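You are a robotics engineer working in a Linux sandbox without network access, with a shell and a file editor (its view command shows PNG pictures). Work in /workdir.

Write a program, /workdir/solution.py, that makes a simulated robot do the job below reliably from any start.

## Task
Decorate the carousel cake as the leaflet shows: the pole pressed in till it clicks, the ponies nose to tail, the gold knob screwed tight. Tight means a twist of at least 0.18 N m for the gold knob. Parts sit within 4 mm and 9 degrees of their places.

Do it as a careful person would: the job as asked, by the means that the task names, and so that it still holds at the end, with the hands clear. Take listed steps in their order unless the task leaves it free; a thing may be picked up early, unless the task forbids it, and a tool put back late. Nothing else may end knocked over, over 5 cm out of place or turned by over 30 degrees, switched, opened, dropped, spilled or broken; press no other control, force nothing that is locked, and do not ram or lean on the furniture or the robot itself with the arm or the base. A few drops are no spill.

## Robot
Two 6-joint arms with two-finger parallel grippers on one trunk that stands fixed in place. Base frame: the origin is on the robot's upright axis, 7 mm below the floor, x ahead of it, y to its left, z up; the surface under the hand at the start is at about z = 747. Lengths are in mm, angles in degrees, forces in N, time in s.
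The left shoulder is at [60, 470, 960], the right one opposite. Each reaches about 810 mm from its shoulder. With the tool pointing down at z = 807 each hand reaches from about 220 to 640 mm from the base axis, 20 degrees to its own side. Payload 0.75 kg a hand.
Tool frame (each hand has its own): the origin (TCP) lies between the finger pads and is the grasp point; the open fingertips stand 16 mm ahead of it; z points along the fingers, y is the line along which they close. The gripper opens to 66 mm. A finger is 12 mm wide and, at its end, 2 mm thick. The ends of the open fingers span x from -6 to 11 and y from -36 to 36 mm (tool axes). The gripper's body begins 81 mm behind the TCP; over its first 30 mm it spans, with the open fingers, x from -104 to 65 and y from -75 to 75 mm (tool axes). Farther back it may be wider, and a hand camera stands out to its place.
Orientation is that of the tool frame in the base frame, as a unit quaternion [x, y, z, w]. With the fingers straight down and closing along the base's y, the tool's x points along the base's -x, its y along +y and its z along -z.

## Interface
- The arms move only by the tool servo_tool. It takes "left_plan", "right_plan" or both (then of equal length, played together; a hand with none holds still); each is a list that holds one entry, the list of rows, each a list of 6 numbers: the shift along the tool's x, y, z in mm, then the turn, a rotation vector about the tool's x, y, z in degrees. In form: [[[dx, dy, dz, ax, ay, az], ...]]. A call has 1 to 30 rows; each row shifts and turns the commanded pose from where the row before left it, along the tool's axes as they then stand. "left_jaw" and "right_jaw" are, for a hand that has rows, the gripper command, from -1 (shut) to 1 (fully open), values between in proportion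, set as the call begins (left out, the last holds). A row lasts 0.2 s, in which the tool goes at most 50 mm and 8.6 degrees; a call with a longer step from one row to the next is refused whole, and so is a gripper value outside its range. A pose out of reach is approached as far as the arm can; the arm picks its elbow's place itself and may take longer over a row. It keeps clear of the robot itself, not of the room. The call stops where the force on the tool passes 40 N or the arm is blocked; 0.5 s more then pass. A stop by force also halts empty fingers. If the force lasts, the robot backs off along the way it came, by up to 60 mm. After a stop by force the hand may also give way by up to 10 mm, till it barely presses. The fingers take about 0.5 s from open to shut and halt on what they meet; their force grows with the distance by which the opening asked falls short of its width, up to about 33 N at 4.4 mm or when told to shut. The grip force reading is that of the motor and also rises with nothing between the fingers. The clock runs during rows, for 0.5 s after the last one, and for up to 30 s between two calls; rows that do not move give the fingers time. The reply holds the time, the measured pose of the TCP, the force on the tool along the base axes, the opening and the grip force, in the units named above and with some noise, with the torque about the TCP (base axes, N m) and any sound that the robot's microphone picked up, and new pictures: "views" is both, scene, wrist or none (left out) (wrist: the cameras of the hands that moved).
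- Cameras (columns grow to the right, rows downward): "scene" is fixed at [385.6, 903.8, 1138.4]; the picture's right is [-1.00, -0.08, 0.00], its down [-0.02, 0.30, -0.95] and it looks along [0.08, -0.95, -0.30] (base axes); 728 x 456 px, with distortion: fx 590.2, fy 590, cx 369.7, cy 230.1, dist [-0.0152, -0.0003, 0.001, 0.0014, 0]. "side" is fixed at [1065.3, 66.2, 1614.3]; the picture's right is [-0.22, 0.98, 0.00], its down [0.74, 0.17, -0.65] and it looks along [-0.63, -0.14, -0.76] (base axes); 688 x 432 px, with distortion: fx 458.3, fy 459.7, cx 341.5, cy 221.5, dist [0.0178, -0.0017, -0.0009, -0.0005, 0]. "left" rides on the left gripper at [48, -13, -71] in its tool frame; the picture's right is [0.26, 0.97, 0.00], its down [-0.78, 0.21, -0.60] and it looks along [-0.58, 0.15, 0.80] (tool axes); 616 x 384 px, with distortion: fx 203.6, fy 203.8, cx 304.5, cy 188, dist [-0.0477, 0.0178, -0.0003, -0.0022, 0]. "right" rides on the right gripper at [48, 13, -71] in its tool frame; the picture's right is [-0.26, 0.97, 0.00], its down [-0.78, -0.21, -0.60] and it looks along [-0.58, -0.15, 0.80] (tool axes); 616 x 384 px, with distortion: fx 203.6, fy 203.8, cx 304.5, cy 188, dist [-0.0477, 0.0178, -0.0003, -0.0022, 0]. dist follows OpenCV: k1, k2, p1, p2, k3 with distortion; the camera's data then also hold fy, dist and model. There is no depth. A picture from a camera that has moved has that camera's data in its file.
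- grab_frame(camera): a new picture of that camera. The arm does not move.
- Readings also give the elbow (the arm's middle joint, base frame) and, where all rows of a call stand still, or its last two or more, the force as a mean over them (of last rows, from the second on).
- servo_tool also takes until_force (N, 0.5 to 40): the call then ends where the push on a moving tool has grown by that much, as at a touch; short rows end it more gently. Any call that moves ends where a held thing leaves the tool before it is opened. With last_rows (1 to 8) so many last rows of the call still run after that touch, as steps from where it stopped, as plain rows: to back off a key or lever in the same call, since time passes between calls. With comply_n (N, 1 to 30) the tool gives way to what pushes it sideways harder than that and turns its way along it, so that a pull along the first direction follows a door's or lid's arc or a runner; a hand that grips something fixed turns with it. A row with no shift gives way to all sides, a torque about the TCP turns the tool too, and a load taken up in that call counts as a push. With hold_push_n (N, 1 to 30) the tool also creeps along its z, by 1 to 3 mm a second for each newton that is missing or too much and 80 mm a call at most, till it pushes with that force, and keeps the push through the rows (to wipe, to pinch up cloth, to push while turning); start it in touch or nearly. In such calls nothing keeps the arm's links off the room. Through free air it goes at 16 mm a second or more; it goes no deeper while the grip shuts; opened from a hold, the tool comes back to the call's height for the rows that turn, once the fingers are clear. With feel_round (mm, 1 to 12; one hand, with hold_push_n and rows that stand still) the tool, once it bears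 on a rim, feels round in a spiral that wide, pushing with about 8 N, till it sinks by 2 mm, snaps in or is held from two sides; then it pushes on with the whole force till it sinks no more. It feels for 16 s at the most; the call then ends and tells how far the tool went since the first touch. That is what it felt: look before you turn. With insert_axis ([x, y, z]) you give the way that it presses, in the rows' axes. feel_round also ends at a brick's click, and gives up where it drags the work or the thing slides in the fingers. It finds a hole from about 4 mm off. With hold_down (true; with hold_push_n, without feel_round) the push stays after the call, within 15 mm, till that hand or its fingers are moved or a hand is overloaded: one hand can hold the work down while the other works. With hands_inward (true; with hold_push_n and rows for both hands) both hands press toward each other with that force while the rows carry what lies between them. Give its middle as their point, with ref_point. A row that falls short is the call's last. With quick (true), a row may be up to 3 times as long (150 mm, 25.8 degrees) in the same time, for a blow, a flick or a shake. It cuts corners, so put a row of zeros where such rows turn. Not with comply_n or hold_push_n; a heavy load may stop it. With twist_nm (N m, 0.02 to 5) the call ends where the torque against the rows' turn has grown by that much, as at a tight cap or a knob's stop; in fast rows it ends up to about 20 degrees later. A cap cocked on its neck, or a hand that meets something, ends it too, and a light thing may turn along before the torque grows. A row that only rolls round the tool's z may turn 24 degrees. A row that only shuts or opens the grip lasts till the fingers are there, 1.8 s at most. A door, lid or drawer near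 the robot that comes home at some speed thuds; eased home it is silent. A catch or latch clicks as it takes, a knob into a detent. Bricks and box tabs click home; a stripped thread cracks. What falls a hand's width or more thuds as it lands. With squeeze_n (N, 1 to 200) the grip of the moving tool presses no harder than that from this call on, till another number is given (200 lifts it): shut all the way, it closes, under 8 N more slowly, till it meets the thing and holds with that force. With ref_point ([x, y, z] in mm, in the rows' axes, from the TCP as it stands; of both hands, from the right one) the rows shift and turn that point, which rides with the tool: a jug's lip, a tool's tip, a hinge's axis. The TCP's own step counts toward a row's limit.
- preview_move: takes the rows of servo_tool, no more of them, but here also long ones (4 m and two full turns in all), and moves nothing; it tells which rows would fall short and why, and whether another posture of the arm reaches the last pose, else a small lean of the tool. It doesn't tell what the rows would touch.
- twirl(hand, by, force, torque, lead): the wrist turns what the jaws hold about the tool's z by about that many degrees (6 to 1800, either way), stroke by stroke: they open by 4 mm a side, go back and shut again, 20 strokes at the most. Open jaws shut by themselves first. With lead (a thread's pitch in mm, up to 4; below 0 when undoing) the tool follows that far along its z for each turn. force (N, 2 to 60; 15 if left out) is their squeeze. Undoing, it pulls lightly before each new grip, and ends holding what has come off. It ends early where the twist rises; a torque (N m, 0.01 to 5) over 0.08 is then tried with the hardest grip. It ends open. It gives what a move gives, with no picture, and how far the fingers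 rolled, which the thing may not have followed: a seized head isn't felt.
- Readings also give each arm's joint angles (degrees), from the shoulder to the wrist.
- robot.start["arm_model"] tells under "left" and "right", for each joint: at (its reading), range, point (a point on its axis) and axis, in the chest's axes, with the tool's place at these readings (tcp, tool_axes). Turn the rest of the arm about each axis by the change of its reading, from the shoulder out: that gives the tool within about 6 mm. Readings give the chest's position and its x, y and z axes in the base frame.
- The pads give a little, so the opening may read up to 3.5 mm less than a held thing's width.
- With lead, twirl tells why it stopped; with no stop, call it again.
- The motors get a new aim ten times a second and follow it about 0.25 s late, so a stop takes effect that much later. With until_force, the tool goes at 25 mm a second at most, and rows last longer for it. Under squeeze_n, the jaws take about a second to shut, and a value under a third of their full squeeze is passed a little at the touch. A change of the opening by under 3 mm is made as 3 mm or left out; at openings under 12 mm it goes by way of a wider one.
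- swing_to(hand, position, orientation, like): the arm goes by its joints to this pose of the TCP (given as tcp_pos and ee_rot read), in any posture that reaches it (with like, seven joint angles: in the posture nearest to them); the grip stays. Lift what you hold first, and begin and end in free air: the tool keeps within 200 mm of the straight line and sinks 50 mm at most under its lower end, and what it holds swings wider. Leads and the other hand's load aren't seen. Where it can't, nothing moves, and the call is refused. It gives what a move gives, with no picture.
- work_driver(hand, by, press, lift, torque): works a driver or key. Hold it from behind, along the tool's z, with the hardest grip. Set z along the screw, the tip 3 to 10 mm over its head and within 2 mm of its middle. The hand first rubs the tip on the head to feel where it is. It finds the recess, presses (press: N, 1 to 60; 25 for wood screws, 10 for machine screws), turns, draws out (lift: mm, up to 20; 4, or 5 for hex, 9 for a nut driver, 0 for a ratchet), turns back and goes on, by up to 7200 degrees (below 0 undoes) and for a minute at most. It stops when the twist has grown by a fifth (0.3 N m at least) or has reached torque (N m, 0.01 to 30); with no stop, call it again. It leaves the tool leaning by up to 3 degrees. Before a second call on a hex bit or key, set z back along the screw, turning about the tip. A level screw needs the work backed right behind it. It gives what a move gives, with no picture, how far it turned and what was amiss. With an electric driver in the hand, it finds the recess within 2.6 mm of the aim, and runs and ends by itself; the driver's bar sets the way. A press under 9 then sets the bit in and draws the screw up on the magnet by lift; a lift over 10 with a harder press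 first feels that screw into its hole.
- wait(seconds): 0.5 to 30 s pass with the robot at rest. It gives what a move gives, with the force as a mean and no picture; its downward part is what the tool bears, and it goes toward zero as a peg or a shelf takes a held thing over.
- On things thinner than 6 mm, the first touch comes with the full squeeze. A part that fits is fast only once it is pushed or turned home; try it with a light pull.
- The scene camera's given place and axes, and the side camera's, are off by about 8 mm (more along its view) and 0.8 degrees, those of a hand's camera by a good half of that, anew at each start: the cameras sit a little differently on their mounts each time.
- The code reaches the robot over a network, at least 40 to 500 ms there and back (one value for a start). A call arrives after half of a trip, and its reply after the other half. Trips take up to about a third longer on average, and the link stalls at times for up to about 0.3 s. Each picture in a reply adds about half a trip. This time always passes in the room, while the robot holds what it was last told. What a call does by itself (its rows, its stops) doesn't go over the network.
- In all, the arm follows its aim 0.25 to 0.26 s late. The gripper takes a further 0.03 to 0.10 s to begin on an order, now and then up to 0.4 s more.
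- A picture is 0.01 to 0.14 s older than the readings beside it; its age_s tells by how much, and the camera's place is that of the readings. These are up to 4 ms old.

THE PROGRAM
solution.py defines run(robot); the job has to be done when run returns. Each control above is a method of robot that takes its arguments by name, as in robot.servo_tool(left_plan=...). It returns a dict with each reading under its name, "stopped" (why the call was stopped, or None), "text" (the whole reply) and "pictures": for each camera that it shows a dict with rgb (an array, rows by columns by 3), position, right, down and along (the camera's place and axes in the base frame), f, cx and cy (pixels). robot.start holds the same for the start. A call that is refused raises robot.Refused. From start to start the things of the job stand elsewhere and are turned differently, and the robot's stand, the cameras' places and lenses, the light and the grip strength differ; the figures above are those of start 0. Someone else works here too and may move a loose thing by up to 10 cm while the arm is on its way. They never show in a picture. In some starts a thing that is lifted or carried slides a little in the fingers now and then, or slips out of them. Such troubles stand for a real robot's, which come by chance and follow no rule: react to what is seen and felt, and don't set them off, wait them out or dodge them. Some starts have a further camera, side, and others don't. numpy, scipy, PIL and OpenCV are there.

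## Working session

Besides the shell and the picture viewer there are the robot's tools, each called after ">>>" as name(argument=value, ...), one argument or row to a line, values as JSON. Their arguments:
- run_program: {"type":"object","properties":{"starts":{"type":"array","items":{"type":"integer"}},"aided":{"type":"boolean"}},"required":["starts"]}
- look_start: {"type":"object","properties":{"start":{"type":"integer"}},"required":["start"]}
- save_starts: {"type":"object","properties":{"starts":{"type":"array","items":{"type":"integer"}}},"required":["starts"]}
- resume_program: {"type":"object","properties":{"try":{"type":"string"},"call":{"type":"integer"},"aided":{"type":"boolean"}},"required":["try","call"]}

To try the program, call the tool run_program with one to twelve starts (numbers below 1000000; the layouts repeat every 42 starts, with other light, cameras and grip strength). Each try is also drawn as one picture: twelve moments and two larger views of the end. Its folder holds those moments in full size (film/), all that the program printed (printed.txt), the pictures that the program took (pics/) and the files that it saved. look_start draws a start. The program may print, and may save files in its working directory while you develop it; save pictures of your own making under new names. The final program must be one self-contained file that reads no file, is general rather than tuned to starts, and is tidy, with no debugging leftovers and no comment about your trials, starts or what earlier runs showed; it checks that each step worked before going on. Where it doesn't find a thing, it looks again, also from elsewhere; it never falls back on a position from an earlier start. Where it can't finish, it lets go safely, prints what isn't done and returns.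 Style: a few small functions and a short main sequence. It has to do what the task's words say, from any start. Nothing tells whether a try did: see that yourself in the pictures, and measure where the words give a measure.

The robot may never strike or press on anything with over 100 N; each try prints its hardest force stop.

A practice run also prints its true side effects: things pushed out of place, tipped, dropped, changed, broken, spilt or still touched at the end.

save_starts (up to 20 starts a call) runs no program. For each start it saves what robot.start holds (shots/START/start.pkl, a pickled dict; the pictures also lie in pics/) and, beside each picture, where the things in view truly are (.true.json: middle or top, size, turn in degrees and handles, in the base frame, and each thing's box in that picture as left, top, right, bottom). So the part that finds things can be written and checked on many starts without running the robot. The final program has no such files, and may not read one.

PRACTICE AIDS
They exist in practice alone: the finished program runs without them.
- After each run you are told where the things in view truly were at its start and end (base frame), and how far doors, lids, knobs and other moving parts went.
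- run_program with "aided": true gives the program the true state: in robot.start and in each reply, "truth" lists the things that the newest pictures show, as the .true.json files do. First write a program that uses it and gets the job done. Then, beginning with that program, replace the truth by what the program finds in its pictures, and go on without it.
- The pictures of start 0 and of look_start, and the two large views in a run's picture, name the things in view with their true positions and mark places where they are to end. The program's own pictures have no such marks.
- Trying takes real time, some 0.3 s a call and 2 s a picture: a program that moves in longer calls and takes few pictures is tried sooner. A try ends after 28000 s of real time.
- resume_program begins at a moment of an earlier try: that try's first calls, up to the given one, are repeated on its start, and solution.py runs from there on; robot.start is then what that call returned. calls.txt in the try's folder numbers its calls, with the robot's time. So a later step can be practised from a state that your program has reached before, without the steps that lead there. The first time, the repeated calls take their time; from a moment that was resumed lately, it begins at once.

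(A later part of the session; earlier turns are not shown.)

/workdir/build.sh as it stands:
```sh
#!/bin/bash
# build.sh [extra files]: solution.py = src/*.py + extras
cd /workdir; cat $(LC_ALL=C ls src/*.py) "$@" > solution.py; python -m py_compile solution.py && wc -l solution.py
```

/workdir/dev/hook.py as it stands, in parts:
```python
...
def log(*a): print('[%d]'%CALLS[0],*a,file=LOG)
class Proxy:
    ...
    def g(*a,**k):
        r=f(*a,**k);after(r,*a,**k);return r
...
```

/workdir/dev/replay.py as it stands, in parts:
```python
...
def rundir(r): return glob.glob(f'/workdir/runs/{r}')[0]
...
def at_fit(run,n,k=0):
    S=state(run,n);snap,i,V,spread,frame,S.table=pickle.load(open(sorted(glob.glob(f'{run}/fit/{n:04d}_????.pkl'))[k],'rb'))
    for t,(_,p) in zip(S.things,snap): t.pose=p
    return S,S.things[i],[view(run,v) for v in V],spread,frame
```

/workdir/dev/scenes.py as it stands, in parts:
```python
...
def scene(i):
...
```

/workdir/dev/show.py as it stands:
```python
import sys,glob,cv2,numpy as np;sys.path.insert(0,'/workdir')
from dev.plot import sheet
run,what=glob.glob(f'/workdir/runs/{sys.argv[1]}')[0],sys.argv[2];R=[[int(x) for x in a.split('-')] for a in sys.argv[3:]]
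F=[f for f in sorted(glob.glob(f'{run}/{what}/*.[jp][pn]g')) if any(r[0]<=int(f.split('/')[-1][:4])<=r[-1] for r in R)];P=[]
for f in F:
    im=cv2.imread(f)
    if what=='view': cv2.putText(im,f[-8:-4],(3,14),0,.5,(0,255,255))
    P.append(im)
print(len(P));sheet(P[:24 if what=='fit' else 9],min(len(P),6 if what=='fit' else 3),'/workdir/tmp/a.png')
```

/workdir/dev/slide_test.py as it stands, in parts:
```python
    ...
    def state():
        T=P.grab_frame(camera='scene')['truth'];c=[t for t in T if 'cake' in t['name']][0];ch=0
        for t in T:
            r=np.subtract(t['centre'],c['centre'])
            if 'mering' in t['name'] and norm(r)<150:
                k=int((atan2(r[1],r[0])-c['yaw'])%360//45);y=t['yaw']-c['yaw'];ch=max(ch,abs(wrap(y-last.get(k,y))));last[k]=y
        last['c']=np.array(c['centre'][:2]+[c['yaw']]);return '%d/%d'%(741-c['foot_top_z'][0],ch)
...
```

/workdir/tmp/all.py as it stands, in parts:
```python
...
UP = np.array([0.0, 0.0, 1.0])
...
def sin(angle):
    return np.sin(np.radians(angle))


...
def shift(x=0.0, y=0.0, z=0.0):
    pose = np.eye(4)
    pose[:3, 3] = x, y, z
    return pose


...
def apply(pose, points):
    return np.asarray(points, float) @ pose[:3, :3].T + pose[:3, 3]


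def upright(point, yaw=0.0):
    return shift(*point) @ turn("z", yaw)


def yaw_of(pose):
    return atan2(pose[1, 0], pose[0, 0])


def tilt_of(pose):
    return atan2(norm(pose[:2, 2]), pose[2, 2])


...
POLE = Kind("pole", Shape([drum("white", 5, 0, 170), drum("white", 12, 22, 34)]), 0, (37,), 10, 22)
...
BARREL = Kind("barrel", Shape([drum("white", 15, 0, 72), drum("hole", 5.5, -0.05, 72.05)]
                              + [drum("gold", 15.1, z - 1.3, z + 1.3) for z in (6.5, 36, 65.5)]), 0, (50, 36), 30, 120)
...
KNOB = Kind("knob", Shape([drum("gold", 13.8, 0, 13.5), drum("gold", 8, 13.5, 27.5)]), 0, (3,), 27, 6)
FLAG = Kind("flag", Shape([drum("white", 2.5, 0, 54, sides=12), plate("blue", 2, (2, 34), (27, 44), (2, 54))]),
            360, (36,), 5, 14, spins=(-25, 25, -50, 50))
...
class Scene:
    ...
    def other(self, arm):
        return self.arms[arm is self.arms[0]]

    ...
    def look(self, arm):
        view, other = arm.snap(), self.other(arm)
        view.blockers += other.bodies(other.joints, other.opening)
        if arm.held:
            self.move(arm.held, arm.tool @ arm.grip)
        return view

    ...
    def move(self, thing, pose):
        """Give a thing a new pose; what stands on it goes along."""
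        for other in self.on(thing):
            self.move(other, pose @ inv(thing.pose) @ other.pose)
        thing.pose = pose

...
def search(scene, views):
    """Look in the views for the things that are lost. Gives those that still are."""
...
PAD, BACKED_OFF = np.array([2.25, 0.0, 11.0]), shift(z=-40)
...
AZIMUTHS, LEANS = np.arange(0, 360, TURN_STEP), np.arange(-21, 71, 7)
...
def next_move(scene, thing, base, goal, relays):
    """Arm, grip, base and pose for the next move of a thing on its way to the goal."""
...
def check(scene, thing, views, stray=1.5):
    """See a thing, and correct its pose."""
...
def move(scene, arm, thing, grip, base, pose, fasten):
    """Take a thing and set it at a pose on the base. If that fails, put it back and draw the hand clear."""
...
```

```bash
cd /workdir && cat > tmp/e.py <<'E'
import sys;sys.path.insert(0,'/workdir')
from dev.ed import sub
sub('src/d_*',"self.snags = []                     # the tool's poses at which it has been stopped",
              "self.snags = []                     # the tool's poses at which this step has failed, each with a cost")
sub('src/d_*',"self.snags.append(self.tool)","self.snags.append((self.tool, 6))")
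sub('src/g_*',"""    for snag in arm.snags:
        costs += 6 * np.exp(-(((tools - snag) / [0.8, 0.8, 0.8, 60]) ** 2).sum((-1, -2)))
""","""    for snag, cost in arm.snags:
        costs += cost * np.exp(-(((tools - snag) / SNAG_SPREAD) ** 2).sum((-1, -2)))
""")
sub('src/g_*',"np.arange(-21, 71, 7)\n","np.arange(-21, 71, 7)\nSNAG_SPREAD = np.c_[np.full((4, 3), 0.7), [60, 60, 250, 1]]\n")
sub('src/g_*',"""        costs += 30 * abs(sin(AZIMUTHS)) + 3 * np.outer(LEANS < 14, AZIMUTHS == 180)
""","""        costs += 30 * abs(sin(AZIMUTHS)) + 3 * np.outer(LEANS < 14, AZIMUTHS == 180)
        costs += 3 * looks_level(grips)
""")
sub('src/g_*',"""def unseen(arm,""",'''def looks_level(tools):
    """Whether the camera has the wall, and not the table, behind the fingers: a white stick hardly shows there."""
    return tools[..., 2, 2] > -0.4


def unseen(arm,''')
sub('src/i_*',"""    check(scene, thing, [scene.look(arm)], 2)
""","""    check(scene, thing.base if thing.kind is FLAG and looks_level(arm.tool) else thing, [scene.look(arm)], 2)
""")
sub('src/i_*',"""    except Trouble:
        if thing.base is None and gripped""","""    except Trouble:
        arm.snags.append((arm.tool, 2))
        if thing.base is None and gripped""")
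sub('src/i_*',"""        if thing.done:
            return
        if len(arm.snags) > 3:
""","""        if thing.done:
            arm.snags, scene.other(arm).snags = [], []
            return
        if sum(cost for _, cost in arm.snags) > 30:
""")
sub('src/i_*',"""    if base is not scene.ground and not thing.kind.wide:
        check(scene, base, views)
""","""    if base is not scene.ground and not thing.kind.wide:
        if base.kind is POLE:   # one view tells its lean poorly, and the errors must not add up
            scene.move(base, upright(base.place, yaw_of(base.pose)))
        check(scene, base, views)
""")
E
python tmp/e.py && cat > tmp/t.py <<'E'
import sys,re;sys.path.insert(0,'/workdir')
from dev.replay import *
import dev.lib as L
def show(r): return 'cost %.1f'%r[0],r[1][0].name,'lean %.0f h %.0f'%(180-tilt_of(r[1][1]),apply(r[1][1],PAD)[2]),r[1][2].kind.name,r[1][3][:3,3].round()
B=L.best_moves
def bm(*a):
    r=B(*a);print('   ',*show(r),end=';');return r
L.best_moves=bm
S=state(rundir('086_start434'),556);t=S[BARREL]
for k in range(2):
    arm,grip,base,pose=next_move(S,t,S[POLE],S[POLE].pose@shift(z=50),());print()
    arm.snags.append((pose@shift(z=124)@grip,8))
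for f in sorted(glob.glob('/workdir/runs/0[78]*/log.txt')):
    m=re.search(r'\[(\d+)\] PLAN flag (.*?) from',open(f).read())
    if not m: continue
    try:
        n=int(m[1]);n2=min(int(g.split('/')[-1][:4]) for g in glob.glob(f[:-8]+'/fit/*.pkl') if int(g.split('/')[-1][:4])>n)
        S=at_fit(f[:-8],n2)[0]
    except Exception as e: continue
    print(f[-20:-8],m[2],end=' ->')
    next_move(S,S[FLAG],S[KNOB],S[KNOB].pose@upright(13.5*UP,-90),());print()
E
python tmp/t.py
```

```text
    cost 4.9 right lean 35 h 43 pole [479.  47. 863.];
    cost 9.9 right lean 63 h 57 pole [479.  47. 863.];    cost 5.1 right lean 14 h 56 robot's plinth [290. -76. 747.];
073_start154 2 cost 3.5 left lean 49 h 43 ->    cost 3.5 left lean 49 h 43 knob [484. -10. 983.];
073_start170 2 cost 15.6 left lean 63 h 43 ->    cost 15.6 left lean 63 h 43 knob [ 458. -157.  984.];    cost 15.6 left lean 63 h 43 knob [ 458. -157.  984.];
073_start171 2 cost 2.9 left lean 21 h 42 ->    cost 2.9 left lean 21 h 42 knob [425.  39. 970.];
073_start174 2 cost 3.2 left lean 42 h 43 ->    cost 3.2 left lean 42 h 43 knob [464.   0. 981.];
073_start180 2 cost 2.9 left lean 28 h 43 ->    cost 2.9 left lean 28 h 43 knob [447.  33. 970.];
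073_start181 2 cost 13.5 left lean 56 h 43 ->    cost 13.5 left lean 56 h 43 knob [ 409. -136.  974.];    cost 13.5 left lean 56 h 43 knob [ 409. -136.  974.];
073_start184 2 cost 2.9 left lean 21 h 42 ->    cost 2.9 left lean 21 h 42 knob [379.  24. 986.];
/083_start36 2 cost 5.7 left lean 56 h 43 ->    cost 7.0 left lean 49 h 43 knob [601. 467. 753.];
/083_start39 2 cost 5.5 left lean 49 h 43 ->    cost 5.6 left lean 42 h 43 knob [567. 443. 747.];
084_start211 2 cost 2.9 left lean 28 h 43 ->    cost 2.9 left lean 28 h 43 knob [403.   9. 969.];
084_start213 2 cost 3.0 left lean 28 h 43 ->    cost 2.9 left lean 28 h 43 knob [431.  36. 972.];
084_start215 2 cost 4.5 left lean 70 h 42 ->    cost 5.3 left lean 56 h 43 knob [ 450. -110.  985.];
/084_start78 2 cost 6.2 left lean 63 h 43 ->    cost 6.2 left lean 63 h 43 knob [501. -20. 985.];
/084_start81 2 cost 5.6 left lean 56 h 43 ->    cost 5.6 left lean 56 h 43 knob [489. -31. 982.];
086_start420 2 cost 3.0 left lean 35 h 43 ->    cost 3.0 left lean 35 h 43 knob [434.   5. 981.];
086_start422 2 cost 6.4 left lean 63 h 43 ->    cost 6.4 left lean 63 h 43 knob [ 460. -160.  975.];
086_start423 2 cost 2.9 left lean 21 h 42 ->    cost 2.9 left lean 21 h 42 knob [429.  36. 970.];
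086_start424 2 cost 4.8 left lean 70 h 42 ->    cost 5.4 left lean 56 h 43 knob [ 441. -125.  983.];
086_start425 2 cost 4.2 left lean 70 h 42 ->    cost 5.3 left lean 56 h 43 knob [ 446. -108.  981.];
086_start426 2 cost 3.2 left lean 42 h 43 ->    cost 3.2 left lean 42 h 43 knob [461.  -9. 979.];
086_start428 2 cost 3.5 left lean 49 h 43 ->    cost 3.5 left lean 49 h 43 knob [458. -59. 983.];
086_start429 2 cost 6.1 left lean 49 h 43 ->    cost 6.1 left lean 49 h 43 knob [ 435. -101.  989.];
086_start430 2 cost 4.3 left lean 63 h 43 ->    cost 4.3 left lean 63 h 43 knob [452. -89. 968.];
086_start432 2 cost 3.2 left lean 35 h 43 ->    cost 3.1 left lean 35 h 43 knob [455.  21. 986.];
086_start433 2 cost 4.1 left lean 63 h 43 ->    cost 4.1 left lean 63 h 43 knob [ 418. -130.  980.];
```

```bash
cd /workdir && ./build.sh dev/hook.py
```

```text
1915 solution.py
```

>>> run_program(
  starts=[424,434,429,436,437,438,440,441,442,444,445,446],
  aided=false,
)

```text
start 424: the program ran to its end; ended at 1851 s after 992 calls; force stops 0; side effects: none; picture: runs/087_start424/film.png
truly, at the start (base frame, mm): carousel ring cake middle [466.0, -148.0, 789.0], turned -94.0 degrees; carousel deck middle [583.0, 98.0, 752.0], turned -12.0 degrees; carousel barrel middle [406.0, -403.0, 780.0], turned 40.0 degrees; white sugar pony middle [556.0, -353.0, 789.0], turned -92.0 degrees; pink sugar pony middle [498.0, -429.0, 789.0], turned -92.0 degrees; white sugar pony middle [552.0, -509.0, 789.0], turned -92.0 degrees; pink sugar pony middle [554.0, -431.0, 789.0], turned -92.0 degrees; white sugar pony middle [496.0, -507.0, 789.0], turned -92.0 degrees; pink sugar pony middle [500.0, -351.0, 789.0], turned -92.0 degrees; striped canopy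 middle [335.0, 140.0, 762.0], turned -92.0 degrees; blue flag middle [636.0, 237.0, 775.0], turned -109.0 degrees; pink meringue middle [286.0, -633.0, 758.0], turned 7.0 degrees; yellow meringue middle [436.0, -486.0, 758.0], turned 43.0 degrees; pink meringue middle [718.0, -505.0, 758.0], turned 154.0 degrees; yellow meringue middle [384.0, -478.0, 758.0], turned -172.0 degrees; pink meringue middle [343.0, -320.0, 758.0], turned -71.0 degrees
truly, at the end (base frame, mm): carousel ring cake middle [439.0, -123.0, 789.0], turned -94.0 degrees; carousel deck middle [439.0, -123.0, 854.0], turned -96.0 degrees; carousel barrel middle [439.0, -123.0, 898.0], turned 56.0 degrees; white sugar pony middle [438.0, -180.0, 889.0], turned -6.0 degrees; pink sugar pony middle [443.0, -74.0, 889.0], turned 175.0 degrees; white sugar pony middle [390.0, -94.0, 889.0], turned -125.0 degrees; pink sugar pony middle [394.0, -149.0, 889.0], turned -67.0 degrees; white sugar pony middle [492.0, -98.0, 889.0], turned 112.0 degrees; pink sugar pony middle [488.0, -152.0, 889.0], turned 53.0 degrees; striped canopy middle [438.0, -123.0, 952.0], turned 127.0 degrees; blue flag middle [438.0, -138.0, 1009.0], turned -95.0 degrees; pink meringue middle [556.0, -84.0, 770.0], turned 129.0 degrees; yellow meringue middle [494.0, -13.0, 770.0], turned 144.0 degrees; pink meringue middle [400.0, -6.0, 770.0], turned 113.0 degrees; yellow meringue middle [384.0, -233.0, 770.0], turned 162.0 degrees; pink meringue middle [322.0, -162.0, 770.0], turned 154.0 degrees
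Looking again: the pink meringue is not where it should be.
The cake is decorated.

start 434: the program ran to its end; ended at 2416 s after 1432 calls; force stops 0; side effects: none; picture: runs/087_start434/film.png
truly, at the start (base frame, mm): carousel ring cake middle [520.0, 45.0, 791.0], turned -95.0 degrees; carousel deck middle [591.0, 300.0, 755.0], turned -82.0 degrees; carousel barrel middle [480.0, -411.0, 782.0], turned -46.0 degrees; white sugar pony middle [558.0, -161.0, 791.0], turned -96.0 degrees; pink sugar pony middle [494.0, -232.0, 791.0], turned -96.0 degrees; white sugar pony middle [541.0, -316.0, 791.0], turned -96.0 degrees; pink sugar pony middle [550.0, -238.0, 791.0], turned -96.0 degrees; white sugar pony middle [485.0, -310.0, 791.0], turned -96.0 degrees; pink sugar pony middle [503.0, -155.0, 791.0], turned -96.0 degrees; striped canopy middle [399.0, 343.0, 765.0], turned -87.0 degrees; blue flag middle [598.0, 430.0, 778.0], turned -116.0 degrees; pink meringue middle [340.0, -243.0, 761.0], turned -69.0 degrees; yellow meringue middle [623.0, -155.0, 761.0], turned 73.0 degrees; pink meringue middle [429.0, -130.0, 761.0], turned 0.0 degrees; yellow meringue middle [399.0, -219.0, 761.0], turned -42.0 degrees; pink meringue middle [350.0, -358.0, 761.0], turned -28.0 degrees
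truly, at the end (base frame, mm): carousel ring cake middle [482.0, 49.0, 791.0], turned -93.0 degrees; carousel deck middle [482.0, 49.0, 857.0], turned -151.0 degrees; carousel barrel middle [482.0, 49.0, 901.0], turned -122.0 degrees; white sugar pony middle [486.0, -3.0, 892.0], turned -3.0 degrees; pink sugar pony middle [487.0, 100.0, 892.0], turned 180.0 degrees; white sugar pony middle [431.0, 74.0, 892.0], turned -118.0 degrees; pink sugar pony middle [533.0, 24.0, 892.0], turned 59.0 degrees; white sugar pony middle [533.0, 78.0, 892.0], turned 122.0 degrees; pink sugar pony middle [439.0, 20.0, 892.0], turned -59.0 degrees; striped canopy middle [482.0, 49.0, 954.0], turned 89.0 degrees; blue flag middle [482.0, 34.0, 1012.0], turned -91.0 degrees; pink meringue middle [522.0, -65.0, 773.0], turned -117.0 degrees; yellow meringue middle [372.0, 101.0, 773.0], turned 6.0 degrees; pink meringue middle [597.0, 90.0, 773.0], turned -65.0 degrees; yellow meringue middle [593.0, -4.0, 773.0], turned -161.0 degrees; pink meringue middle [441.0, 165.0, 773.0], turned -148.0 degrees
Looking again: the fingers missed the yellow meringue.
Looking again: the right arm is held back.
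The cake is decorated.

start 429: the program ran to its end; ended at 1745 s after 1022 calls; force stops 0; side effects: none; picture: runs/087_start429/film.png
truly, at the start (base frame, mm): carousel ring cake middle [464.0, -115.0, 794.0], turned -97.0 degrees; carousel deck middle [623.0, 124.0, 758.0], turned -103.0 degrees; carousel barrel middle [403.0, -316.0, 785.0], turned -7.0 degrees; white sugar pony middle [558.0, -347.0, 794.0], turned -93.0 degrees; pink sugar pony middle [498.0, -422.0, 794.0], turned -93.0 degrees; white sugar pony middle [550.0, -503.0, 794.0], turned -93.0 degrees; pink sugar pony middle [554.0, -425.0, 794.0], turned -93.0 degrees; white sugar pony middle [494.0, -500.0, 794.0], turned -93.0 degrees; pink sugar pony middle [502.0, -344.0, 794.0], turned -93.0 degrees; striped canopy middle [444.0, 149.0, 767.0], turned -100.0 degrees; blue flag middle [531.0, 282.0, 781.0], turned -117.0 degrees; pink meringue middle [393.0, -359.0, 764.0], turned 179.0 degrees; yellow meringue middle [306.0, -311.0, 764.0], turned -4.0 degrees; pink meringue middle [255.0, -323.0, 764.0], turned 31.0 degrees; yellow meringue middle [261.0, -76.0, 764.0], turned -93.0 degrees; pink meringue middle [425.0, -475.0, 764.0], turned -77.0 degrees
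truly, at the end (base frame, mm): carousel ring cake middle [445.0, -95.0, 794.0], turned -97.0 degrees; carousel deck middle [446.0, -95.0, 860.0], turned -151.0 degrees; carousel barrel middle [445.0, -95.0, 903.0], turned 10.0 degrees; white sugar pony middle [449.0, -151.0, 895.0], turned -3.0 degrees; pink sugar pony middle [447.0, -36.0, 895.0], turned 176.0 degrees; white sugar pony middle [399.0, -63.0, 895.0], turned -121.0 degrees; pink sugar pony middle [399.0, -126.0, 895.0], turned -60.0 degrees; white sugar pony middle [492.0, -63.0, 895.0], turned 120.0 degrees; pink sugar pony middle [496.0, -120.0, 895.0], turned 57.0 degrees; striped canopy middle [445.0, -94.0, 957.0], turned -93.0 degrees; blue flag middle [444.0, -110.0, 1014.0], turned -96.0 degrees; pink meringue middle [564.0, -62.0, 776.0], turned -60.0 degrees; yellow meringue middle [552.0, -156.0, 776.0], turned -142.0 degrees; pink meringue middle [327.0, -128.0, 776.0], turned -89.0 degrees; yellow meringue middle [385.0, -202.0, 776.0], turned -137.0 degrees; pink meringue middle [477.0, -213.0, 776.0], turned -64.0 degrees
The cake is decorated.

start 436: the program ran to its end; ended at 2260 s after 1317 calls; force stops 0; side effects: none; picture: runs/087_start436/film.png
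truly, at the start (base frame, mm): carousel ring cake middle [414.0, 40.0, 791.0], turned -88.0 degrees; carousel deck middle [498.0, 305.0, 754.0], turned -98.0 degrees; carousel barrel middle [370.0, -416.0, 782.0], turned -12.0 degrees; white sugar pony middle [497.0, -160.0, 791.0], turned -85.0 degrees; pink sugar pony middle [448.0, -242.0, 791.0], turned -85.0 degrees; white sugar pony middle [510.0, -316.0, 791.0], turned -85.0 degrees; pink sugar pony middle [503.0, -238.0, 791.0], turned -85.0 degrees; white sugar pony middle [454.0, -320.0, 791.0], turned -85.0 degrees; pink sugar pony middle [441.0, -165.0, 791.0], turned -85.0 degrees; striped canopy middle [294.0, 295.0, 764.0], turned -68.0 degrees; blue flag middle [516.0, 467.0, 778.0], turned -64.0 degrees; pink meringue middle [310.0, -187.0, 760.0], turned -13.0 degrees; yellow meringue middle [288.0, -238.0, 760.0], turned 35.0 degrees; pink meringue middle [492.0, -412.0, 760.0], turned 0.0 degrees; yellow meringue middle [634.0, -270.0, 760.0], turned 90.0 degrees; pink meringue middle [369.0, -210.0, 760.0], turned 30.0 degrees
truly, at the end (base frame, mm): carousel ring cake middle [387.0, 25.0, 791.0], turned -89.0 degrees; carousel deck middle [387.0, 25.0, 857.0], turned 33.0 degrees; carousel barrel middle [387.0, 25.0, 900.0], turned 96.0 degrees; white sugar pony middle [390.0, -24.0, 892.0], turned 5.0 degrees; pink sugar pony middle [379.0, 82.0, 892.0], turned 178.0 degrees; white sugar pony middle [339.0, 44.0, 892.0], turned -115.0 degrees; pink sugar pony middle [338.0, -7.0, 892.0], turned -56.0 degrees; white sugar pony middle [427.0, 58.0, 892.0], turned 127.0 degrees; pink sugar pony middle [440.0, 4.0, 892.0], turned 61.0 degrees; striped canopy middle [387.0, 25.0, 954.0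], turned -1.0 degrees; blue flag middle [388.0, 10.0, 1011.0], turned -89.0 degrees; pink meringue middle [274.0, -23.0, 772.0], turned -155.0 degrees; yellow meringue middle [342.0, -89.0, 772.0], turned -63.0 degrees; pink meringue middle [338.0, 137.0, 772.0], turned 166.0 degrees; yellow meringue middle [274.0, 70.0, 772.0], turned 54.0 degrees; pink meringue middle [500.0, 75.0, 772.0], turned 106.0 degrees
Looking again: the pink meringue is not where it should be.
Looking again: the white pony does not go into its place.
The cake is decorated.

start 437: the program ran to its end; ended at 1979 s after 1192 calls; force stops 0; side effects: none; picture: runs/087_start437/film.png
truly, at the start (base frame, mm): carousel ring cake middle [488.0, -27.0, 792.0], turned -87.0 degrees; carousel deck middle [558.0, 234.0, 755.0], turned -78.0 degrees; carousel barrel middle [743.0, -311.0, 783.0], turned -3.0 degrees; white sugar pony middle [622.0, -212.0, 792.0], turned -86.0 degrees; pink sugar pony middle [572.0, -294.0, 792.0], turned -86.0 degrees; white sugar pony middle [634.0, -367.0, 792.0], turned -86.0 degrees; pink sugar pony middle [628.0, -289.0, 792.0], turned -86.0 degrees; white sugar pony middle [578.0, -371.0, 792.0], turned -86.0 degrees; pink sugar pony middle [566.0, -216.0, 792.0], turned -86.0 degrees; striped canopy middle [369.0, 228.0, 765.0], turned -94.0 degrees; blue flag middle [531.0, 370.0, 779.0], turned -118.0 degrees; pink meringue middle [699.0, -266.0, 761.0], turned -164.0 degrees; yellow meringue middle [460.0, -239.0, 761.0], turned 84.0 degrees; pink meringue middle [408.0, -269.0, 761.0], turned -34.0 degrees; yellow meringue middle [424.0, -350.0, 761.0], turned -89.0 degrees; pink meringue middle [483.0, -336.0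, 761.0], turned 59.0 degrees
truly, at the end (base frame, mm): carousel ring cake middle [455.0, -7.0, 792.0], turned -89.0 degrees; carousel deck middle [455.0, -7.0, 858.0], turned -143.0 degrees; carousel barrel middle [455.0, -7.0, 901.0], turned 18.0 degrees; white sugar pony middle [468.0, -62.0, 893.0], turned 7.0 degrees; pink sugar pony middle [447.0, 51.0, 893.0], turned -175.0 degrees; white sugar pony middle [405.0, 9.0, 893.0], turned -113.0 degrees; pink sugar pony middle [414.0, -45.0, 893.0], turned -53.0 degrees; white sugar pony middle [502.0, 30.0, 893.0], turned 126.0 degrees; pink sugar pony middle [509.0, -24.0, 893.0], turned 68.0 degrees; striped canopy middle [455.0, -7.0, 955.0], turned -40.0 degrees; blue flag middle [455.0, -22.0, 1012.0], turned -89.0 degrees; pink meringue middle [406.0, 105.0, 773.0], turned -20.0 degrees; yellow meringue middle [569.0, -52.0, 773.0], turned 95.0 degrees; pink meringue middle [343.0, -57.0, 773.0], turned -153.0 degrees; yellow meringue middle [500.0, 108.0, 773.0], turned -64.0 degrees; pink meringue middle [568.0, 42.0, 773.0], turned 122.0 degrees
The cake is decorated.

start 438: the program ran to its end; ended at 1984 s after 1193 calls; force stops 0; side effects: none; picture: runs/087_start438/film.png
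truly, at the start (base frame, mm): carousel ring cake middle [490.0, -31.0, 788.0], turned -94.0 degrees; carousel deck middle [589.0, 223.0, 751.0], turned -89.0 degrees; carousel barrel middle [336.0, -348.0, 779.0], turned -58.0 degrees; white sugar pony middle [582.0, -231.0, 788.0], turned -89.0 degrees; pink sugar pony middle [528.0, -310.0, 788.0], turned -89.0 degrees; white sugar pony middle [585.0, -387.0, 788.0], turned -89.0 degrees; pink sugar pony middle [584.0, -309.0, 788.0], turned -89.0 degrees; white sugar pony middle [529.0, -388.0, 788.0], turned -89.0 degrees; pink sugar pony middle [526.0, -232.0, 788.0], turned -89.0 degrees; striped canopy middle [391.0, 234.0, 761.0], turned -107.0 degrees; blue flag middle [562.0, 375.0, 774.0], turned -110.0 degrees; pink meringue middle [508.0, -508.0, 757.0], turned -8.0 degrees; yellow meringue middle [463.0, -297.0, 757.0], turned -16.0 degrees; pink meringue middle [433.0, -490.0, 757.0], turned -8.0 degrees; yellow meringue middle [400.0, -243.0, 757.0], turned -175.0 degrees; pink meringue middle [305.0, -446.0, 757.0], turned 160.0 degrees
truly, at the end (base frame, mm): carousel ring cake middle [462.0, -11.0, 788.0], turned -93.0 degrees; carousel deck middle [462.0, -11.0, 853.0], turned -159.0 degrees; carousel barrel middle [462.0, -11.0, 897.0], turned 43.0 degrees; white sugar pony middle [458.0, -67.0, 888.0], turned -10.0 degrees; pink sugar pony middle [471.0, 47.0, 889.0], turned 167.0 degrees; white sugar pony middle [421.0, 27.0, 889.0], turned -129.0 degrees; pink sugar pony middle [411.0, -36.0, 888.0], turned -71.0 degrees; white sugar pony middle [513.0, 14.0, 888.0], turned 109.0 degrees; pink sugar pony middle [505.0, -40.0, 888.0], turned 49.0 degrees; striped canopy middle [462.0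, -11.0, 951.0], turned 80.0 degrees; blue flag middle [461.0, -26.0, 1008.0], turned -93.0 degrees; pink meringue middle [422.0, 104.0, 769.0], turned 50.0 degrees; yellow meringue middle [514.0, 100.0, 769.0], turned 35.0 degrees; pink meringue middle [577.0, 30.0, 769.0], turned 77.0 degrees; yellow meringue middle [573.0, -64.0, 769.0], turned 168.0 degrees; pink meringue middle [345.0, -51.0, 769.0], turned 80.0 degrees
The cake is decorated.

start 440: the program ran to its end; ended at 2541 s after 1378 calls; force stops 0; side effects: none; picture: runs/087_start440/film.png
truly, at the start (base frame, mm): carousel ring cake middle [483.0, 9.0, 781.0], turned -86.0 degrees; carousel deck middle [537.0, 263.0, 745.0], turned -74.0 degrees; carousel barrel middle [296.0, -151.0, 772.0], turned -173.0 degrees; white sugar pony middle [543.0, -210.0, 781.0], turned -91.0 degrees; pink sugar pony middle [485.0, -287.0, 781.0], turned -91.0 degrees; white sugar pony middle [539.0, -366.0, 781.0], turned -91.0 degrees; pink sugar pony middle [541.0, -288.0, 781.0], turned -91.0 degrees; white sugar pony middle [483.0, -365.0, 781.0], turned -91.0 degrees; pink sugar pony middle [487.0, -209.0, 781.0], turned -91.0 degrees; striped canopy middle [334.0, 255.0, 754.0], turned -87.0 degrees; blue flag middle [499.0, 389.0, 768.0], turned -114.0 degrees; pink meringue middle [347.0, -230.0, 751.0], turned 68.0 degrees; yellow meringue middle [622.0, -219.0, 751.0], turned -74.0 degrees; pink meringue middle [616.0, -382.0, 751.0], turned 148.0 degrees; yellow meringue middle [434.0, -427.0, 751.0], turned 25.0 degrees; pink meringue middle [310.0, -285.0, 751.0], turned 145.0 degrees
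truly, at the end (base frame, mm): carousel ring cake middle [445.0, 1.0, 781.0], turned -86.0 degrees; carousel deck middle [444.0, 1.0, 847.0], turned -153.0 degrees; carousel barrel middle [444.0, 1.0, 890.0], turned 17.0 degrees; white sugar pony middle [446.0, -54.0, 882.0], turned 0.0 degrees; pink sugar pony middle [442.0, 53.0, 882.0], turned 176.0 degrees; white sugar pony middle [394.0, 28.0, 882.0], turned -124.0 degrees; pink sugar pony middle [401.0, -27.0, 882.0], turned -63.0 degrees; white sugar pony middle [488.0, 29.0, 882.0], turned 115.0 degrees; pink sugar pony middle [494.0, -26.0, 882.0], turned 59.0 degrees; striped canopy middle [445.0, 1.0, 944.0], turned 130.0 degrees; blue flag middle [445.0, -14.0, 1002.0], turned -87.0 degrees; pink meringue middle [334.0, -53.0, 763.0], turned -73.0 degrees; yellow meringue middle [484.0, 118.0, 763.0], turned 172.0 degrees; pink meringue middle [499.0, -109.0, 763.0], turned -149.0 degrees; yellow meringue middle [328.0, 40.0, 763.0], turned -84.0 degrees; pink meringue middle [555.0, 56.0, 763.0], turned 2.0 degrees
Looking again: the right arm fell short.
The cake is decorated.

start 441: the program ran to its end; ended at 2037 s after 1156 calls; force stops 0; side effects: none; picture: runs/087_start441/film.png
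truly, at the start (base frame, mm): carousel ring cake middle [448.0, -73.0, 794.0], turned -91.0 degrees; carousel deck middle [533.0, 174.0, 757.0], turned -93.0 degrees; carousel barrel middle [411.0, -545.0, 785.0], turned 78.0 degrees; white sugar pony middle [534.0, -279.0, 794.0], turned -94.0 degrees; pink sugar pony middle [473.0, -353.0, 794.0], turned -94.0 degrees; white sugar pony middle [524.0, -434.0, 794.0], turned -94.0 degrees; pink sugar pony middle [529.0, -356.0, 794.0], turned -94.0 degrees; white sugar pony middle [468.0, -431.0, 794.0], turned -94.0 degrees; pink sugar pony middle [478.0, -275.0, 794.0], turned -94.0 degrees; striped canopy middle [340.0, 193.0, 767.0], turned -88.0 degrees; blue flag middle [658.0, 336.0, 781.0], turned -65.0 degrees; pink meringue middle [296.0, -244.0, 763.0], turned -83.0 degrees; yellow meringue middle [384.0, -304.0, 763.0], turned -87.0 degrees; pink meringue middle [396.0, -398.0, 763.0], turned -137.0 degrees; yellow meringue middle [685.0, -274.0, 763.0], turned -164.0 degrees; pink meringue middle [333.0, -326.0, 763.0], turned -111.0 degrees
truly, at the end (base frame, mm): carousel ring cake middle [420.0, -55.0, 794.0], turned -90.0 degrees; carousel deck middle [419.0, -55.0, 860.0], turned -102.0 degrees; carousel barrel middle [419.0, -55.0, 903.0], turned -13.0 degrees; white sugar pony middle [412.0, -111.0, 895.0], turned -12.0 degrees; pink sugar pony middle [426.0, 1.0, 895.0], turned 166.0 degrees; white sugar pony middle [375.0, -16.0, 895.0], turned -132.0 degrees; pink sugar pony middle [367.0, -77.0, 895.0], turned -70.0 degrees; white sugar pony middle [466.0, -34.0, 895.0], turned 112.0 degrees; pink sugar pony middle [464.0, -89.0, 895.0], turned 47.0 degrees; striped canopy middle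 [420.0, -55.0, 957.0], turned -59.0 degrees; blue flag middle [420.0, -70.0, 1014.0], turned -90.0 degrees; pink meringue middle [306.0, -102.0, 775.0], turned 142.0 degrees; yellow meringue middle [532.0, -104.0, 775.0], turned 166.0 degrees; pink meringue middle [465.0, -169.0, 775.0], turned -159.0 degrees; yellow meringue middle [306.0, -7.0, 775.0], turned 142.0 degrees; pink meringue middle [534.0, -10.0, 775.0], turned -127.0 degrees
Looking again: the yellow meringue is not where it should be.
Looking again: the white pony does not go into its place.
The cake is decorated.

start 442: the program ran to its end; ended at 1902 s after 1012 calls; force stops 0; side effects: none; picture: runs/087_start442/film.png
truly, at the start (base frame, mm): carousel ring cake middle [489.0, -128.0, 783.0], turned -89.0 degrees; carousel deck middle [552.0, 119.0, 747.0], turned -80.0 degrees; carousel barrel middle [434.0, -485.0, 774.0], turned 117.0 degrees; white sugar pony middle [617.0, -337.0, 783.0], turned -100.0 degrees; pink sugar pony middle [548.0, -404.0, 783.0], turned -100.0 degrees; white sugar pony middle [589.0, -491.0, 783.0], turned -100.0 degrees; pink sugar pony middle [603.0, -414.0, 783.0], turned -100.0 degrees; white sugar pony middle [534.0, -481.0, 783.0], turned -100.0 degrees; pink sugar pony middle [562.0, -327.0, 783.0], turned -100.0 degrees; striped canopy middle [352.0, 168.0, 756.0], turned -86.0 degrees; blue flag middle [570.0, 253.0, 770.0], turned -86.0 degrees; pink meringue middle [352.0, -406.0, 753.0], turned 88.0 degrees; yellow meringue middle [325.0, -304.0, 753.0], turned -17.0 degrees; pink meringue middle [460.0, -328.0, 753.0], turned 18.0 degrees; yellow meringue middle [389.0, -310.0, 753.0], turned 60.0 degrees; pink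 meringue middle [270.0, -509.0, 753.0], turned -47.0 degrees
truly, at the end (base frame, mm): carousel ring cake middle [460.0, -106.0, 783.0], turned -91.0 degrees; carousel deck middle [461.0, -106.0, 849.0], turned -149.0 degrees; carousel barrel middle [461.0, -106.0, 892.0], turned 40.0 degrees; white sugar pony middle [467.0, -162.0, 884.0], turned 1.0 degrees; pink sugar pony middle [459.0, -47.0, 884.0], turned 177.0 degrees; white sugar pony middle [417.0, -78.0, 884.0], turned -117.0 degrees; pink sugar pony middle [415.0, -139.0, 884.0], turned -58.0 degrees; white sugar pony middle [506.0, -72.0, 884.0], turned 122.0 degrees; pink sugar pony middle [513.0, -128.0, 884.0], turned 62.0 degrees; striped canopy middle [461.0, -105.0, 946.0], turned 130.0 degrees; blue flag middle [459.0, -121.0, 1003.0], turned -93.0 degrees; pink meringue middle [575.0, -62.0, 765.0], turned 168.0 degrees; yellow meringue middle [411.0, -218.0, 765.0], turned -98.0 degrees; pink meringue middle [346.0, -151.0, 765.0], turned 127.0 degrees; yellow meringue middle [573.0, -156.0, 765.0], turned 110.0 degrees; pink meringue middle [504.0, -221.0, 765.0], turned 171.0 degrees
The cake is decorated.

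start 444: the program ran to its end; ended at 2260 s after 1401 calls; force stops 0; side effects: none; picture: runs/087_start444/film.png
truly, at the start (base frame, mm): carousel ring cake middle [449.0, -30.0, 793.0], turned -94.0 degrees; carousel deck middle [584.0, 214.0, 757.0], turned -94.0 degrees; carousel barrel middle [347.0, -424.0, 784.0], turned 107.0 degrees; white sugar pony middle [548.0, -256.0, 793.0], turned -106.0 degrees; pink sugar pony middle [472.0, -315.0, 793.0], turned -106.0 degrees; white sugar pony middle [504.0, -406.0, 793.0], turned -106.0 degrees; pink sugar pony middle [526.0, -331.0, 793.0], turned -106.0 degrees; white sugar pony middle [451.0, -390.0, 793.0], turned -106.0 degrees; pink sugar pony middle [494.0, -240.0, 793.0], turned -106.0 degrees; striped canopy middle [363.0, 231.0, 766.0], turned -101.0 degrees; blue flag middle [640.0, 377.0, 780.0], turned -70.0 degrees; pink meringue middle [335.0, -220.0, 763.0], turned 2.0 degrees; yellow meringue middle [240.0, -428.0, 763.0], turned -5.0 degrees; pink meringue middle [395.0, -338.0, 763.0], turned 168.0 degrees; yellow meringue middle [391.0, -254.0, 763.0], turned 71.0 degrees; pink meringue middle [353.0, -307.0, 763.0], turned 105.0 degrees
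truly, at the end (base frame, mm): carousel ring cake middle [426.0, 0.0, 793.0], turned -94.0 degrees; carousel deck middle [426.0, -1.0, 859.0], turned -151.0 degrees; carousel barrel middle [426.0, -1.0, 902.0], turned -139.0 degrees; white sugar pony middle [430.0, -57.0, 894.0], turned 2.0 degrees; pink sugar pony middle [426.0, 48.0, 894.0], turned -179.0 degrees; white sugar pony middle [379.0, 22.0, 894.0], turned -120.0 degrees; pink sugar pony middle [477.0, -26.0, 894.0], turned 59.0 degrees; white sugar pony middle [477.0, 28.0, 894.0], turned 115.0 degrees; pink sugar pony middle [382.0, -30.0, 894.0], turned -60.0 degrees; striped canopy middle [427.0, -1.0, 956.0], turned 85.0 degrees; blue flag middle [425.0, -15.0, 1014.0], turned -93.0 degrees; pink meringue middle [309.0, -40.0, 775.0], turned -146.0 degrees; yellow meringue middle [316.0, 54.0, 775.0], turned -163.0 degrees; pink meringue middle [386.0, 116.0, 775.0], turned 141.0 degrees; yellow meringue middle [371.0, -110.0, 775.0], turned -157.0 degrees; pink meringue middle [464.0, -117.0, 775.0], turned 69.0 degrees
The cake is decorated.

start 445: the program ran to its end; ended at 2066 s after 1250 calls; force stops 0; side effects: none; picture: runs/087_start445/film.png
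truly, at the start (base frame, mm): carousel ring cake middle [447.0, -29.0, 780.0], turned -98.0 degrees; carousel deck middle [532.0, 261.0, 744.0], turned -94.0 degrees; carousel barrel middle [365.0, -371.0, 771.0], turned 144.0 degrees; white sugar pony middle [501.0, -235.0, 780.0], turned -93.0 degrees; pink sugar pony middle [441.0, -309.0, 780.0], turned -93.0 degrees; white sugar pony middle [492.0, -391.0, 780.0], turned -93.0 degrees; pink sugar pony middle [497.0, -313.0, 780.0], turned -93.0 degrees; white sugar pony middle [436.0, -387.0, 780.0], turned -93.0 degrees; pink sugar pony middle [446.0, -232.0, 780.0], turned -93.0 degrees; striped canopy middle [332.0, 303.0, 754.0], turned -97.0 degrees; blue flag middle [607.0, 376.0, 767.0], turned -101.0 degrees; pink meringue middle [364.0, -293.0, 750.0], turned -63.0 degrees; yellow meringue middle [288.0, -425.0, 750.0], turned 116.0 degrees; pink meringue middle [575.0, -243.0, 750.0], turned 137.0 degrees; yellow meringue middle [256.0, -244.0, 750.0], turned -134.0 degrees; pink meringue middle [382.0, -461.0, 750.0], turned -143.0 degrees
truly, at the end (base frame, mm): carousel ring cake middle [421.0, 5.0, 780.0], turned -98.0 degrees; carousel deck middle [421.0, 5.0, 846.0], turned 150.0 degrees; carousel barrel middle [421.0, 4.0, 890.0], turned -84.0 degrees; white sugar pony middle [426.0, -52.0, 881.0], turned 1.0 degrees; pink sugar pony middle [416.0, 56.0, 881.0], turned -179.0 degrees; white sugar pony middle [378.0, 29.0, 881.0], turned -117.0 degrees; pink sugar pony middle [379.0, -25.0, 881.0], turned -60.0 degrees; white sugar pony middle [463.0, 35.0, 881.0], turned 125.0 degrees; pink sugar pony middle [473.0, -19.0, 881.0], turned 60.0 degrees; striped canopy middle [422.0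, 5.0, 943.0], turned -46.0 degrees; blue flag middle [419.0, -10.0, 1001.0], turned -98.0 degrees; pink meringue middle [540.0, 35.0, 762.0], turned -147.0 degrees; yellow meringue middle [484.0, 110.0, 762.0], turned 169.0 degrees; pink meringue middle [451.0, -114.0, 762.0], turned -99.0 degrees; yellow meringue middle [358.0, -101.0, 762.0], turned 113.0 degrees; pink meringue middle [390.0, 123.0, 762.0], turned -2.0 degrees
The cake is decorated.

start 446: the program ran to its end; ended at 1829 s after 1075 calls; force stops 0; side effects: none; picture: runs/087_start446/film.png
truly, at the start (base frame, mm): carousel ring cake middle [474.0, -89.0, 783.0], turned -82.0 degrees; carousel deck middle [505.0, 180.0, 746.0], turned -85.0 degrees; carousel barrel middle [706.0, -364.0, 774.0], turned 16.0 degrees; white sugar pony middle [587.0, -278.0, 783.0], turned -85.0 degrees; pink sugar pony middle [538.0, -361.0, 783.0], turned -85.0 degrees; white sugar pony middle [602.0, -433.0, 783.0], turned -85.0 degrees; pink sugar pony middle [594.0, -356.0, 783.0], turned -85.0 degrees; white sugar pony middle [546.0, -439.0, 783.0], turned -85.0 degrees; pink sugar pony middle [531.0, -283.0, 783.0], turned -85.0 degrees; striped canopy middle [320.0, 149.0, 756.0], turned -80.0 degrees; blue flag middle [505.0, 310.0, 769.0], turned -91.0 degrees; pink meringue middle [395.0, -375.0, 752.0], turned 54.0 degrees; yellow meringue middle [330.0, -315.0, 752.0], turned 13.0 degrees; pink meringue middle [396.0, -278.0, 752.0], turned -63.0 degrees; yellow meringue middle [746.0, -298.0, 752.0], turned -71.0 degrees; pink meringue middle [484.0, -546.0, 752.0], turned 75.0 degrees
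truly, at the end (base frame, mm): carousel ring cake middle [441.0, -71.0, 783.0], turned -82.0 degrees; carousel deck middle [442.0, -70.0, 848.0], turned -144.0 degrees; carousel barrel middle [441.0, -70.0, 892.0], turned 33.0 degrees; white sugar pony middle [452.0, -121.0, 884.0], turned 7.0 degrees; pink sugar pony middle [435.0, -12.0, 884.0], turned -173.0 degrees; white sugar pony middle [393.0, -54.0, 884.0], turned -111.0 degrees; pink sugar pony middle [399.0, -108.0, 884.0], turned -53.0 degrees; white sugar pony middle [484.0, -33.0, 884.0], turned 121.0 degrees; pink sugar pony middle [491.0, -87.0, 884.0], turned 67.0 degrees; striped canopy middle [441.0, -70.0, 946.0], turned 5.0 degrees; blue flag middle [444.0, -85.0, 1003.0], turned -81.0 degrees; pink meringue middle [547.0, -8.0, 764.0], turned 123.0 degrees; yellow meringue middle [410.0, -189.0, 764.0], turned -54.0 degrees; pink meringue middle [335.0, -133.0, 764.0], turned 77.0 degrees; yellow meringue middle [323.0, -40.0, 764.0], turned -86.0 degrees; pink meringue middle [379.0, 35.0, 764.0], turned -38.0 degrees
The cake is decorated.
```

```bash
cd /workdir; F='locate .* 20 seen|STATE|push.: [0-4]'; echo == 434; grep -v -E "$F" runs/087_start434/log.txt | grep -B5 -A3 "fingers missed" | cut -c1-160; echo == 440; grep -v -E "$F" runs/087_start440/log.txt | grep -B7 -A3 "fell short" | cut -c1-160; echo == 424;  grep -v -E "$F" runs/087_start424/log.txt | grep -B5 -A4 -m1 "TROUBLE the pink mer" | cut -c1-160; for r in 436 441; do echo == $r; grep -v -E "$F" runs/087_start$r/log.txt | grep -B13 "TROUBLE the white pony does" | grep -v settle | cut -c1-160; done
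```

```text
== 434
[278]   moved yellow meringue [-2.03 -0.25  0.25 -0.   -0.    0.  ]
[278] PLAN yellow meringue 2 cost 4.4 left lean 28 h 12 from [291. -86. 748.] to cake [400. 228. 760.] turn -53
[281]   locate yellow meringue 1 seen 0.64  d [ 2.97  5.18 -1.63] dtilt 0.0 at [293.52 -80.84 746.16] tilt 0.0 yaw -112.5
[285]   settle 2.5 calls 4 err [ 1.71 -1.1   0.65]
[292]   settle 1 calls 7 err [ 0.35  0.64 -0.47]
[293] TROUBLE the fingers missed the yellow meringue
[295]   glide {} err [ 1.3   0.73 -2.92] F [4.5, -11.5, -4.9] open 33.9
[336] PLAN yellow meringue 2 cost 5.0 left lean 28 h 12 from [301. -99. 747.] to cake [400. 228. 758.] turn -99
[339]   locate yellow meringue 1 seen 0.60  d [-1.75  0.16 -2.15] dtilt 0.0 at [298.92 -99.2  745.64] tilt 0.0 yaw -112.5
== 440
[911]   swivel -17 of -18 T 0.17 26.7
[912]   locate canopy 1 seen 0.98  d [-0.11 -0.21 -0.06] dtilt 0.0 at [443.03   0.51 920.8 ] tilt 0.5 yaw -124.5
[912]   canopy turned 0.0 .,.,.,.,.,.
[914]   glide {} err [-1.52 -0.47 -0.33] F [3.7, -3.0, -2.9] open 36.6
[914]   stroke wind False
[914] STROKE right lean 42 135.0
[916] REPLY servo_tool {'right hand out of reach, approached as far as the arm can': 'row 19 (row 19: the arm is stretched; short by 13.0 mm and 4.0 degrees)'} 
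[916] TROUBLE the right arm fell short
[918]   glide {} err [-14.23  -4.9   -6.44] F [18.4, 12.3, 4.3] open 39.1
[960]   deck yaw 3.0
[960] TROUBLE the pole is not where it should be
== 424
[44] FOUND yellow meringue [0.96 0.96] [ 659.34 -254.92  744.12] tilt 0.0 yaw 0.0
[44] FOUND pink meringue [0.93 0.93] [ 286.92 -634.65  743.64] tilt 0.0 yaw -0.0
[44] FOUND yellow meringue [0.95 0.95] [ 437.35 -487.12  744.02] tilt 0.0 yaw 0.0
[44] PLAN pink meringue 2 cost 4.6 right lean 14 h 12 from [ 344. -322.  744.] to cake [ 351. -189.  756.] turn 86
[46]   locate pink meringue 1 seen 0.00 FAILED d [ 0.2  -0.02  0.  ] dtilt 0.0 at [ 344.15 -321.54  744.03] tilt 0.0 yaw -0.0
[46] TROUBLE the pink meringue is not where it should be
[48]   glide {} err [ 0.43 -0.35 -0.87] F [-0.5, -0.7, -5.0] open 36.0
[90] TROUBLE the pink meringue is not where it should be
[90] FOUND pink meringue [0.96 0.96] [ 307.14 -257.03  744.24] tilt 0.0 yaw 0.0
[90] PLAN pink meringue 2 cost 4.6 right lean 14 h 12 from [ 307. -257.  744.] to cake [ 351. -189.  756.] turn -139
== 436
[757] DONE pink pony [ 0.66 -0.1   1.01  1.72  4.91  2.6 ]
[757] PLAN white pony 2 cost 2.7 right lean 21 h 70 from [ 510. -312.  752.] to deck [334.  19. 854.] turn -2
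[759]   locate white pony 1 seen 0.92  d [ 0.59  1.47 -0.27] dtilt 2.0 at [ 510.76 -310.07  751.39] tilt 5.2 yaw -84.1
[765]   grasp opening 3.6
[766]   glide {} err [ 0.25 -0.25 -1.98] F [-0.4, -0.4, -5.8] open 3.6
[771]   locate white pony 1 seen 0.81  d [ 0.27 -0.35  0.16] dtilt 0.4 at [336.57  18.15 880.35] tilt 0.8 yaw -88.1
[771]   locate deck 1 seen 0.95  d [-0.28  0.36  0.44] dtilt 0.2 at [387.18  22.12 850.47] tilt 0.1 yaw 2.8
[783]   glide {'push': 5.5} err [1.18 1.89 3.45] F [1.8, 5.2, 8.5] open 3.6
[784]   glide {} err [-0.46  0.3  -3.39] F [-0.3, -0.4, -4.3] open 3.6
[784] TROUBLE the white pony does not go into its place
== 441
[600] DONE barrel [ -0.06  -0.12   1.7    0.17  -0.15 -45.  ]
[600] PLAN white pony 2 cost 3.0 right lean 35 h 71 from [ 463. -431.  750.] to deck [441. -15. 853.] turn -116
[602]   locate white pony 1 seen 0.90  d [-0.27  1.26 -0.23] dtilt 0.6 at [ 462.56 -430.04  749.79] tilt 3.6 yaw -95.0
[608]   grasp opening 3.8
[609]   glide {} err [-1.8   0.76 -2.3 ] F [-1.2, 0.8, -5.3] open 3.8
[616]   locate white pony 1 seen 0.59  d [3.95 0.12 0.63] dtilt 1.8 at [445.26 -14.24 878.63] tilt 2.0 yaw 150.5
[616]   locate deck 1 seen 0.97  d [ 0.27  1.62 -0.52] dtilt 0.7 at [414.69 -59.9  847.28] tilt 0.4 yaw 0.4
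[628]   glide {'push': 5.5} err [-0.84  1.54  3.46] F [4.1, 7.0, 12.0] open 3.8
[629]   glide {} err [ 1.28 -0.84  3.85] F [-6.7, -10.9, -4.5] open 3.8
[629] TROUBLE the white pony does not go into its place
```

```bash
cd /workdir && python dev/show.py 087_start434 fit 278-281 339 && cp tmp/a.png tmp/b.png; python -c "
import cv2,numpy as np
a=np.hstack([cv2.imread(f'runs/087_start434/view/{n:04d}.png')[84:] for n in (281,339)])
cv2.imwrite('tmp/a.png',np.hstack([a,cv2.imread('tmp/b.png')]))"; ./lg 087_start434 335 360 'locate [^y].* 20 seen|STATE' | cut -c1-160
```

```text
3
[336] PLAN yellow meringue 2 cost 5.0 left lean 28 h 12 from [301. -99. 747.] to cake [400. 228. 758.] turn -99
[339] locate yellow meringue 1 seen 0.6 d [-1.7 0.1 -2.1] dtilt 0.0 at [298.9 -99.2 745.6] tilt 0.0 yaw -112.5
[342] settle 2.5 calls 3 err [0.1 0.9 -3.9]
[346] settle 1 calls 4 err [0.8 0.2 0.3]
[347] grasp opening 22.3
[348] glide {} err [-0.6 1.1 -3.4] F [2.3, -5.1, -5.6] open 22.3
[353] settle 3 calls 3 err [-0.4 -1.6 -0.3]
[354] locate yellow meringue 1 seen 0.6 d [-0.9 -0.4 -1.6] dtilt 2.6 at [398.7 225.6 771.6] tilt 3.2 yaw 149.0
[354] locate cake 1 seen 0.7 d [-2.2 1.0 -1.4] dtilt 0.0 at [348.7 117.1 746.3] tilt 0.0 yaw -1.0
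[356] settle 0.9 calls 2 err [-0.2 0.6 -0.8]
[357] glide {'push': 0.5} err [-0.6 1.2 1.6] F [-5.9, 3.5, 4.5] open 22.3
[358] glide {'push': 1.5} err [-0.5 1.1 0.8] F [-8.0, 3.2, 5.0] open 22.3
[360] glide {} err [-2.1 0.1 -0.6] F [-0.4, -0.2, -6.4] open 34.5
```

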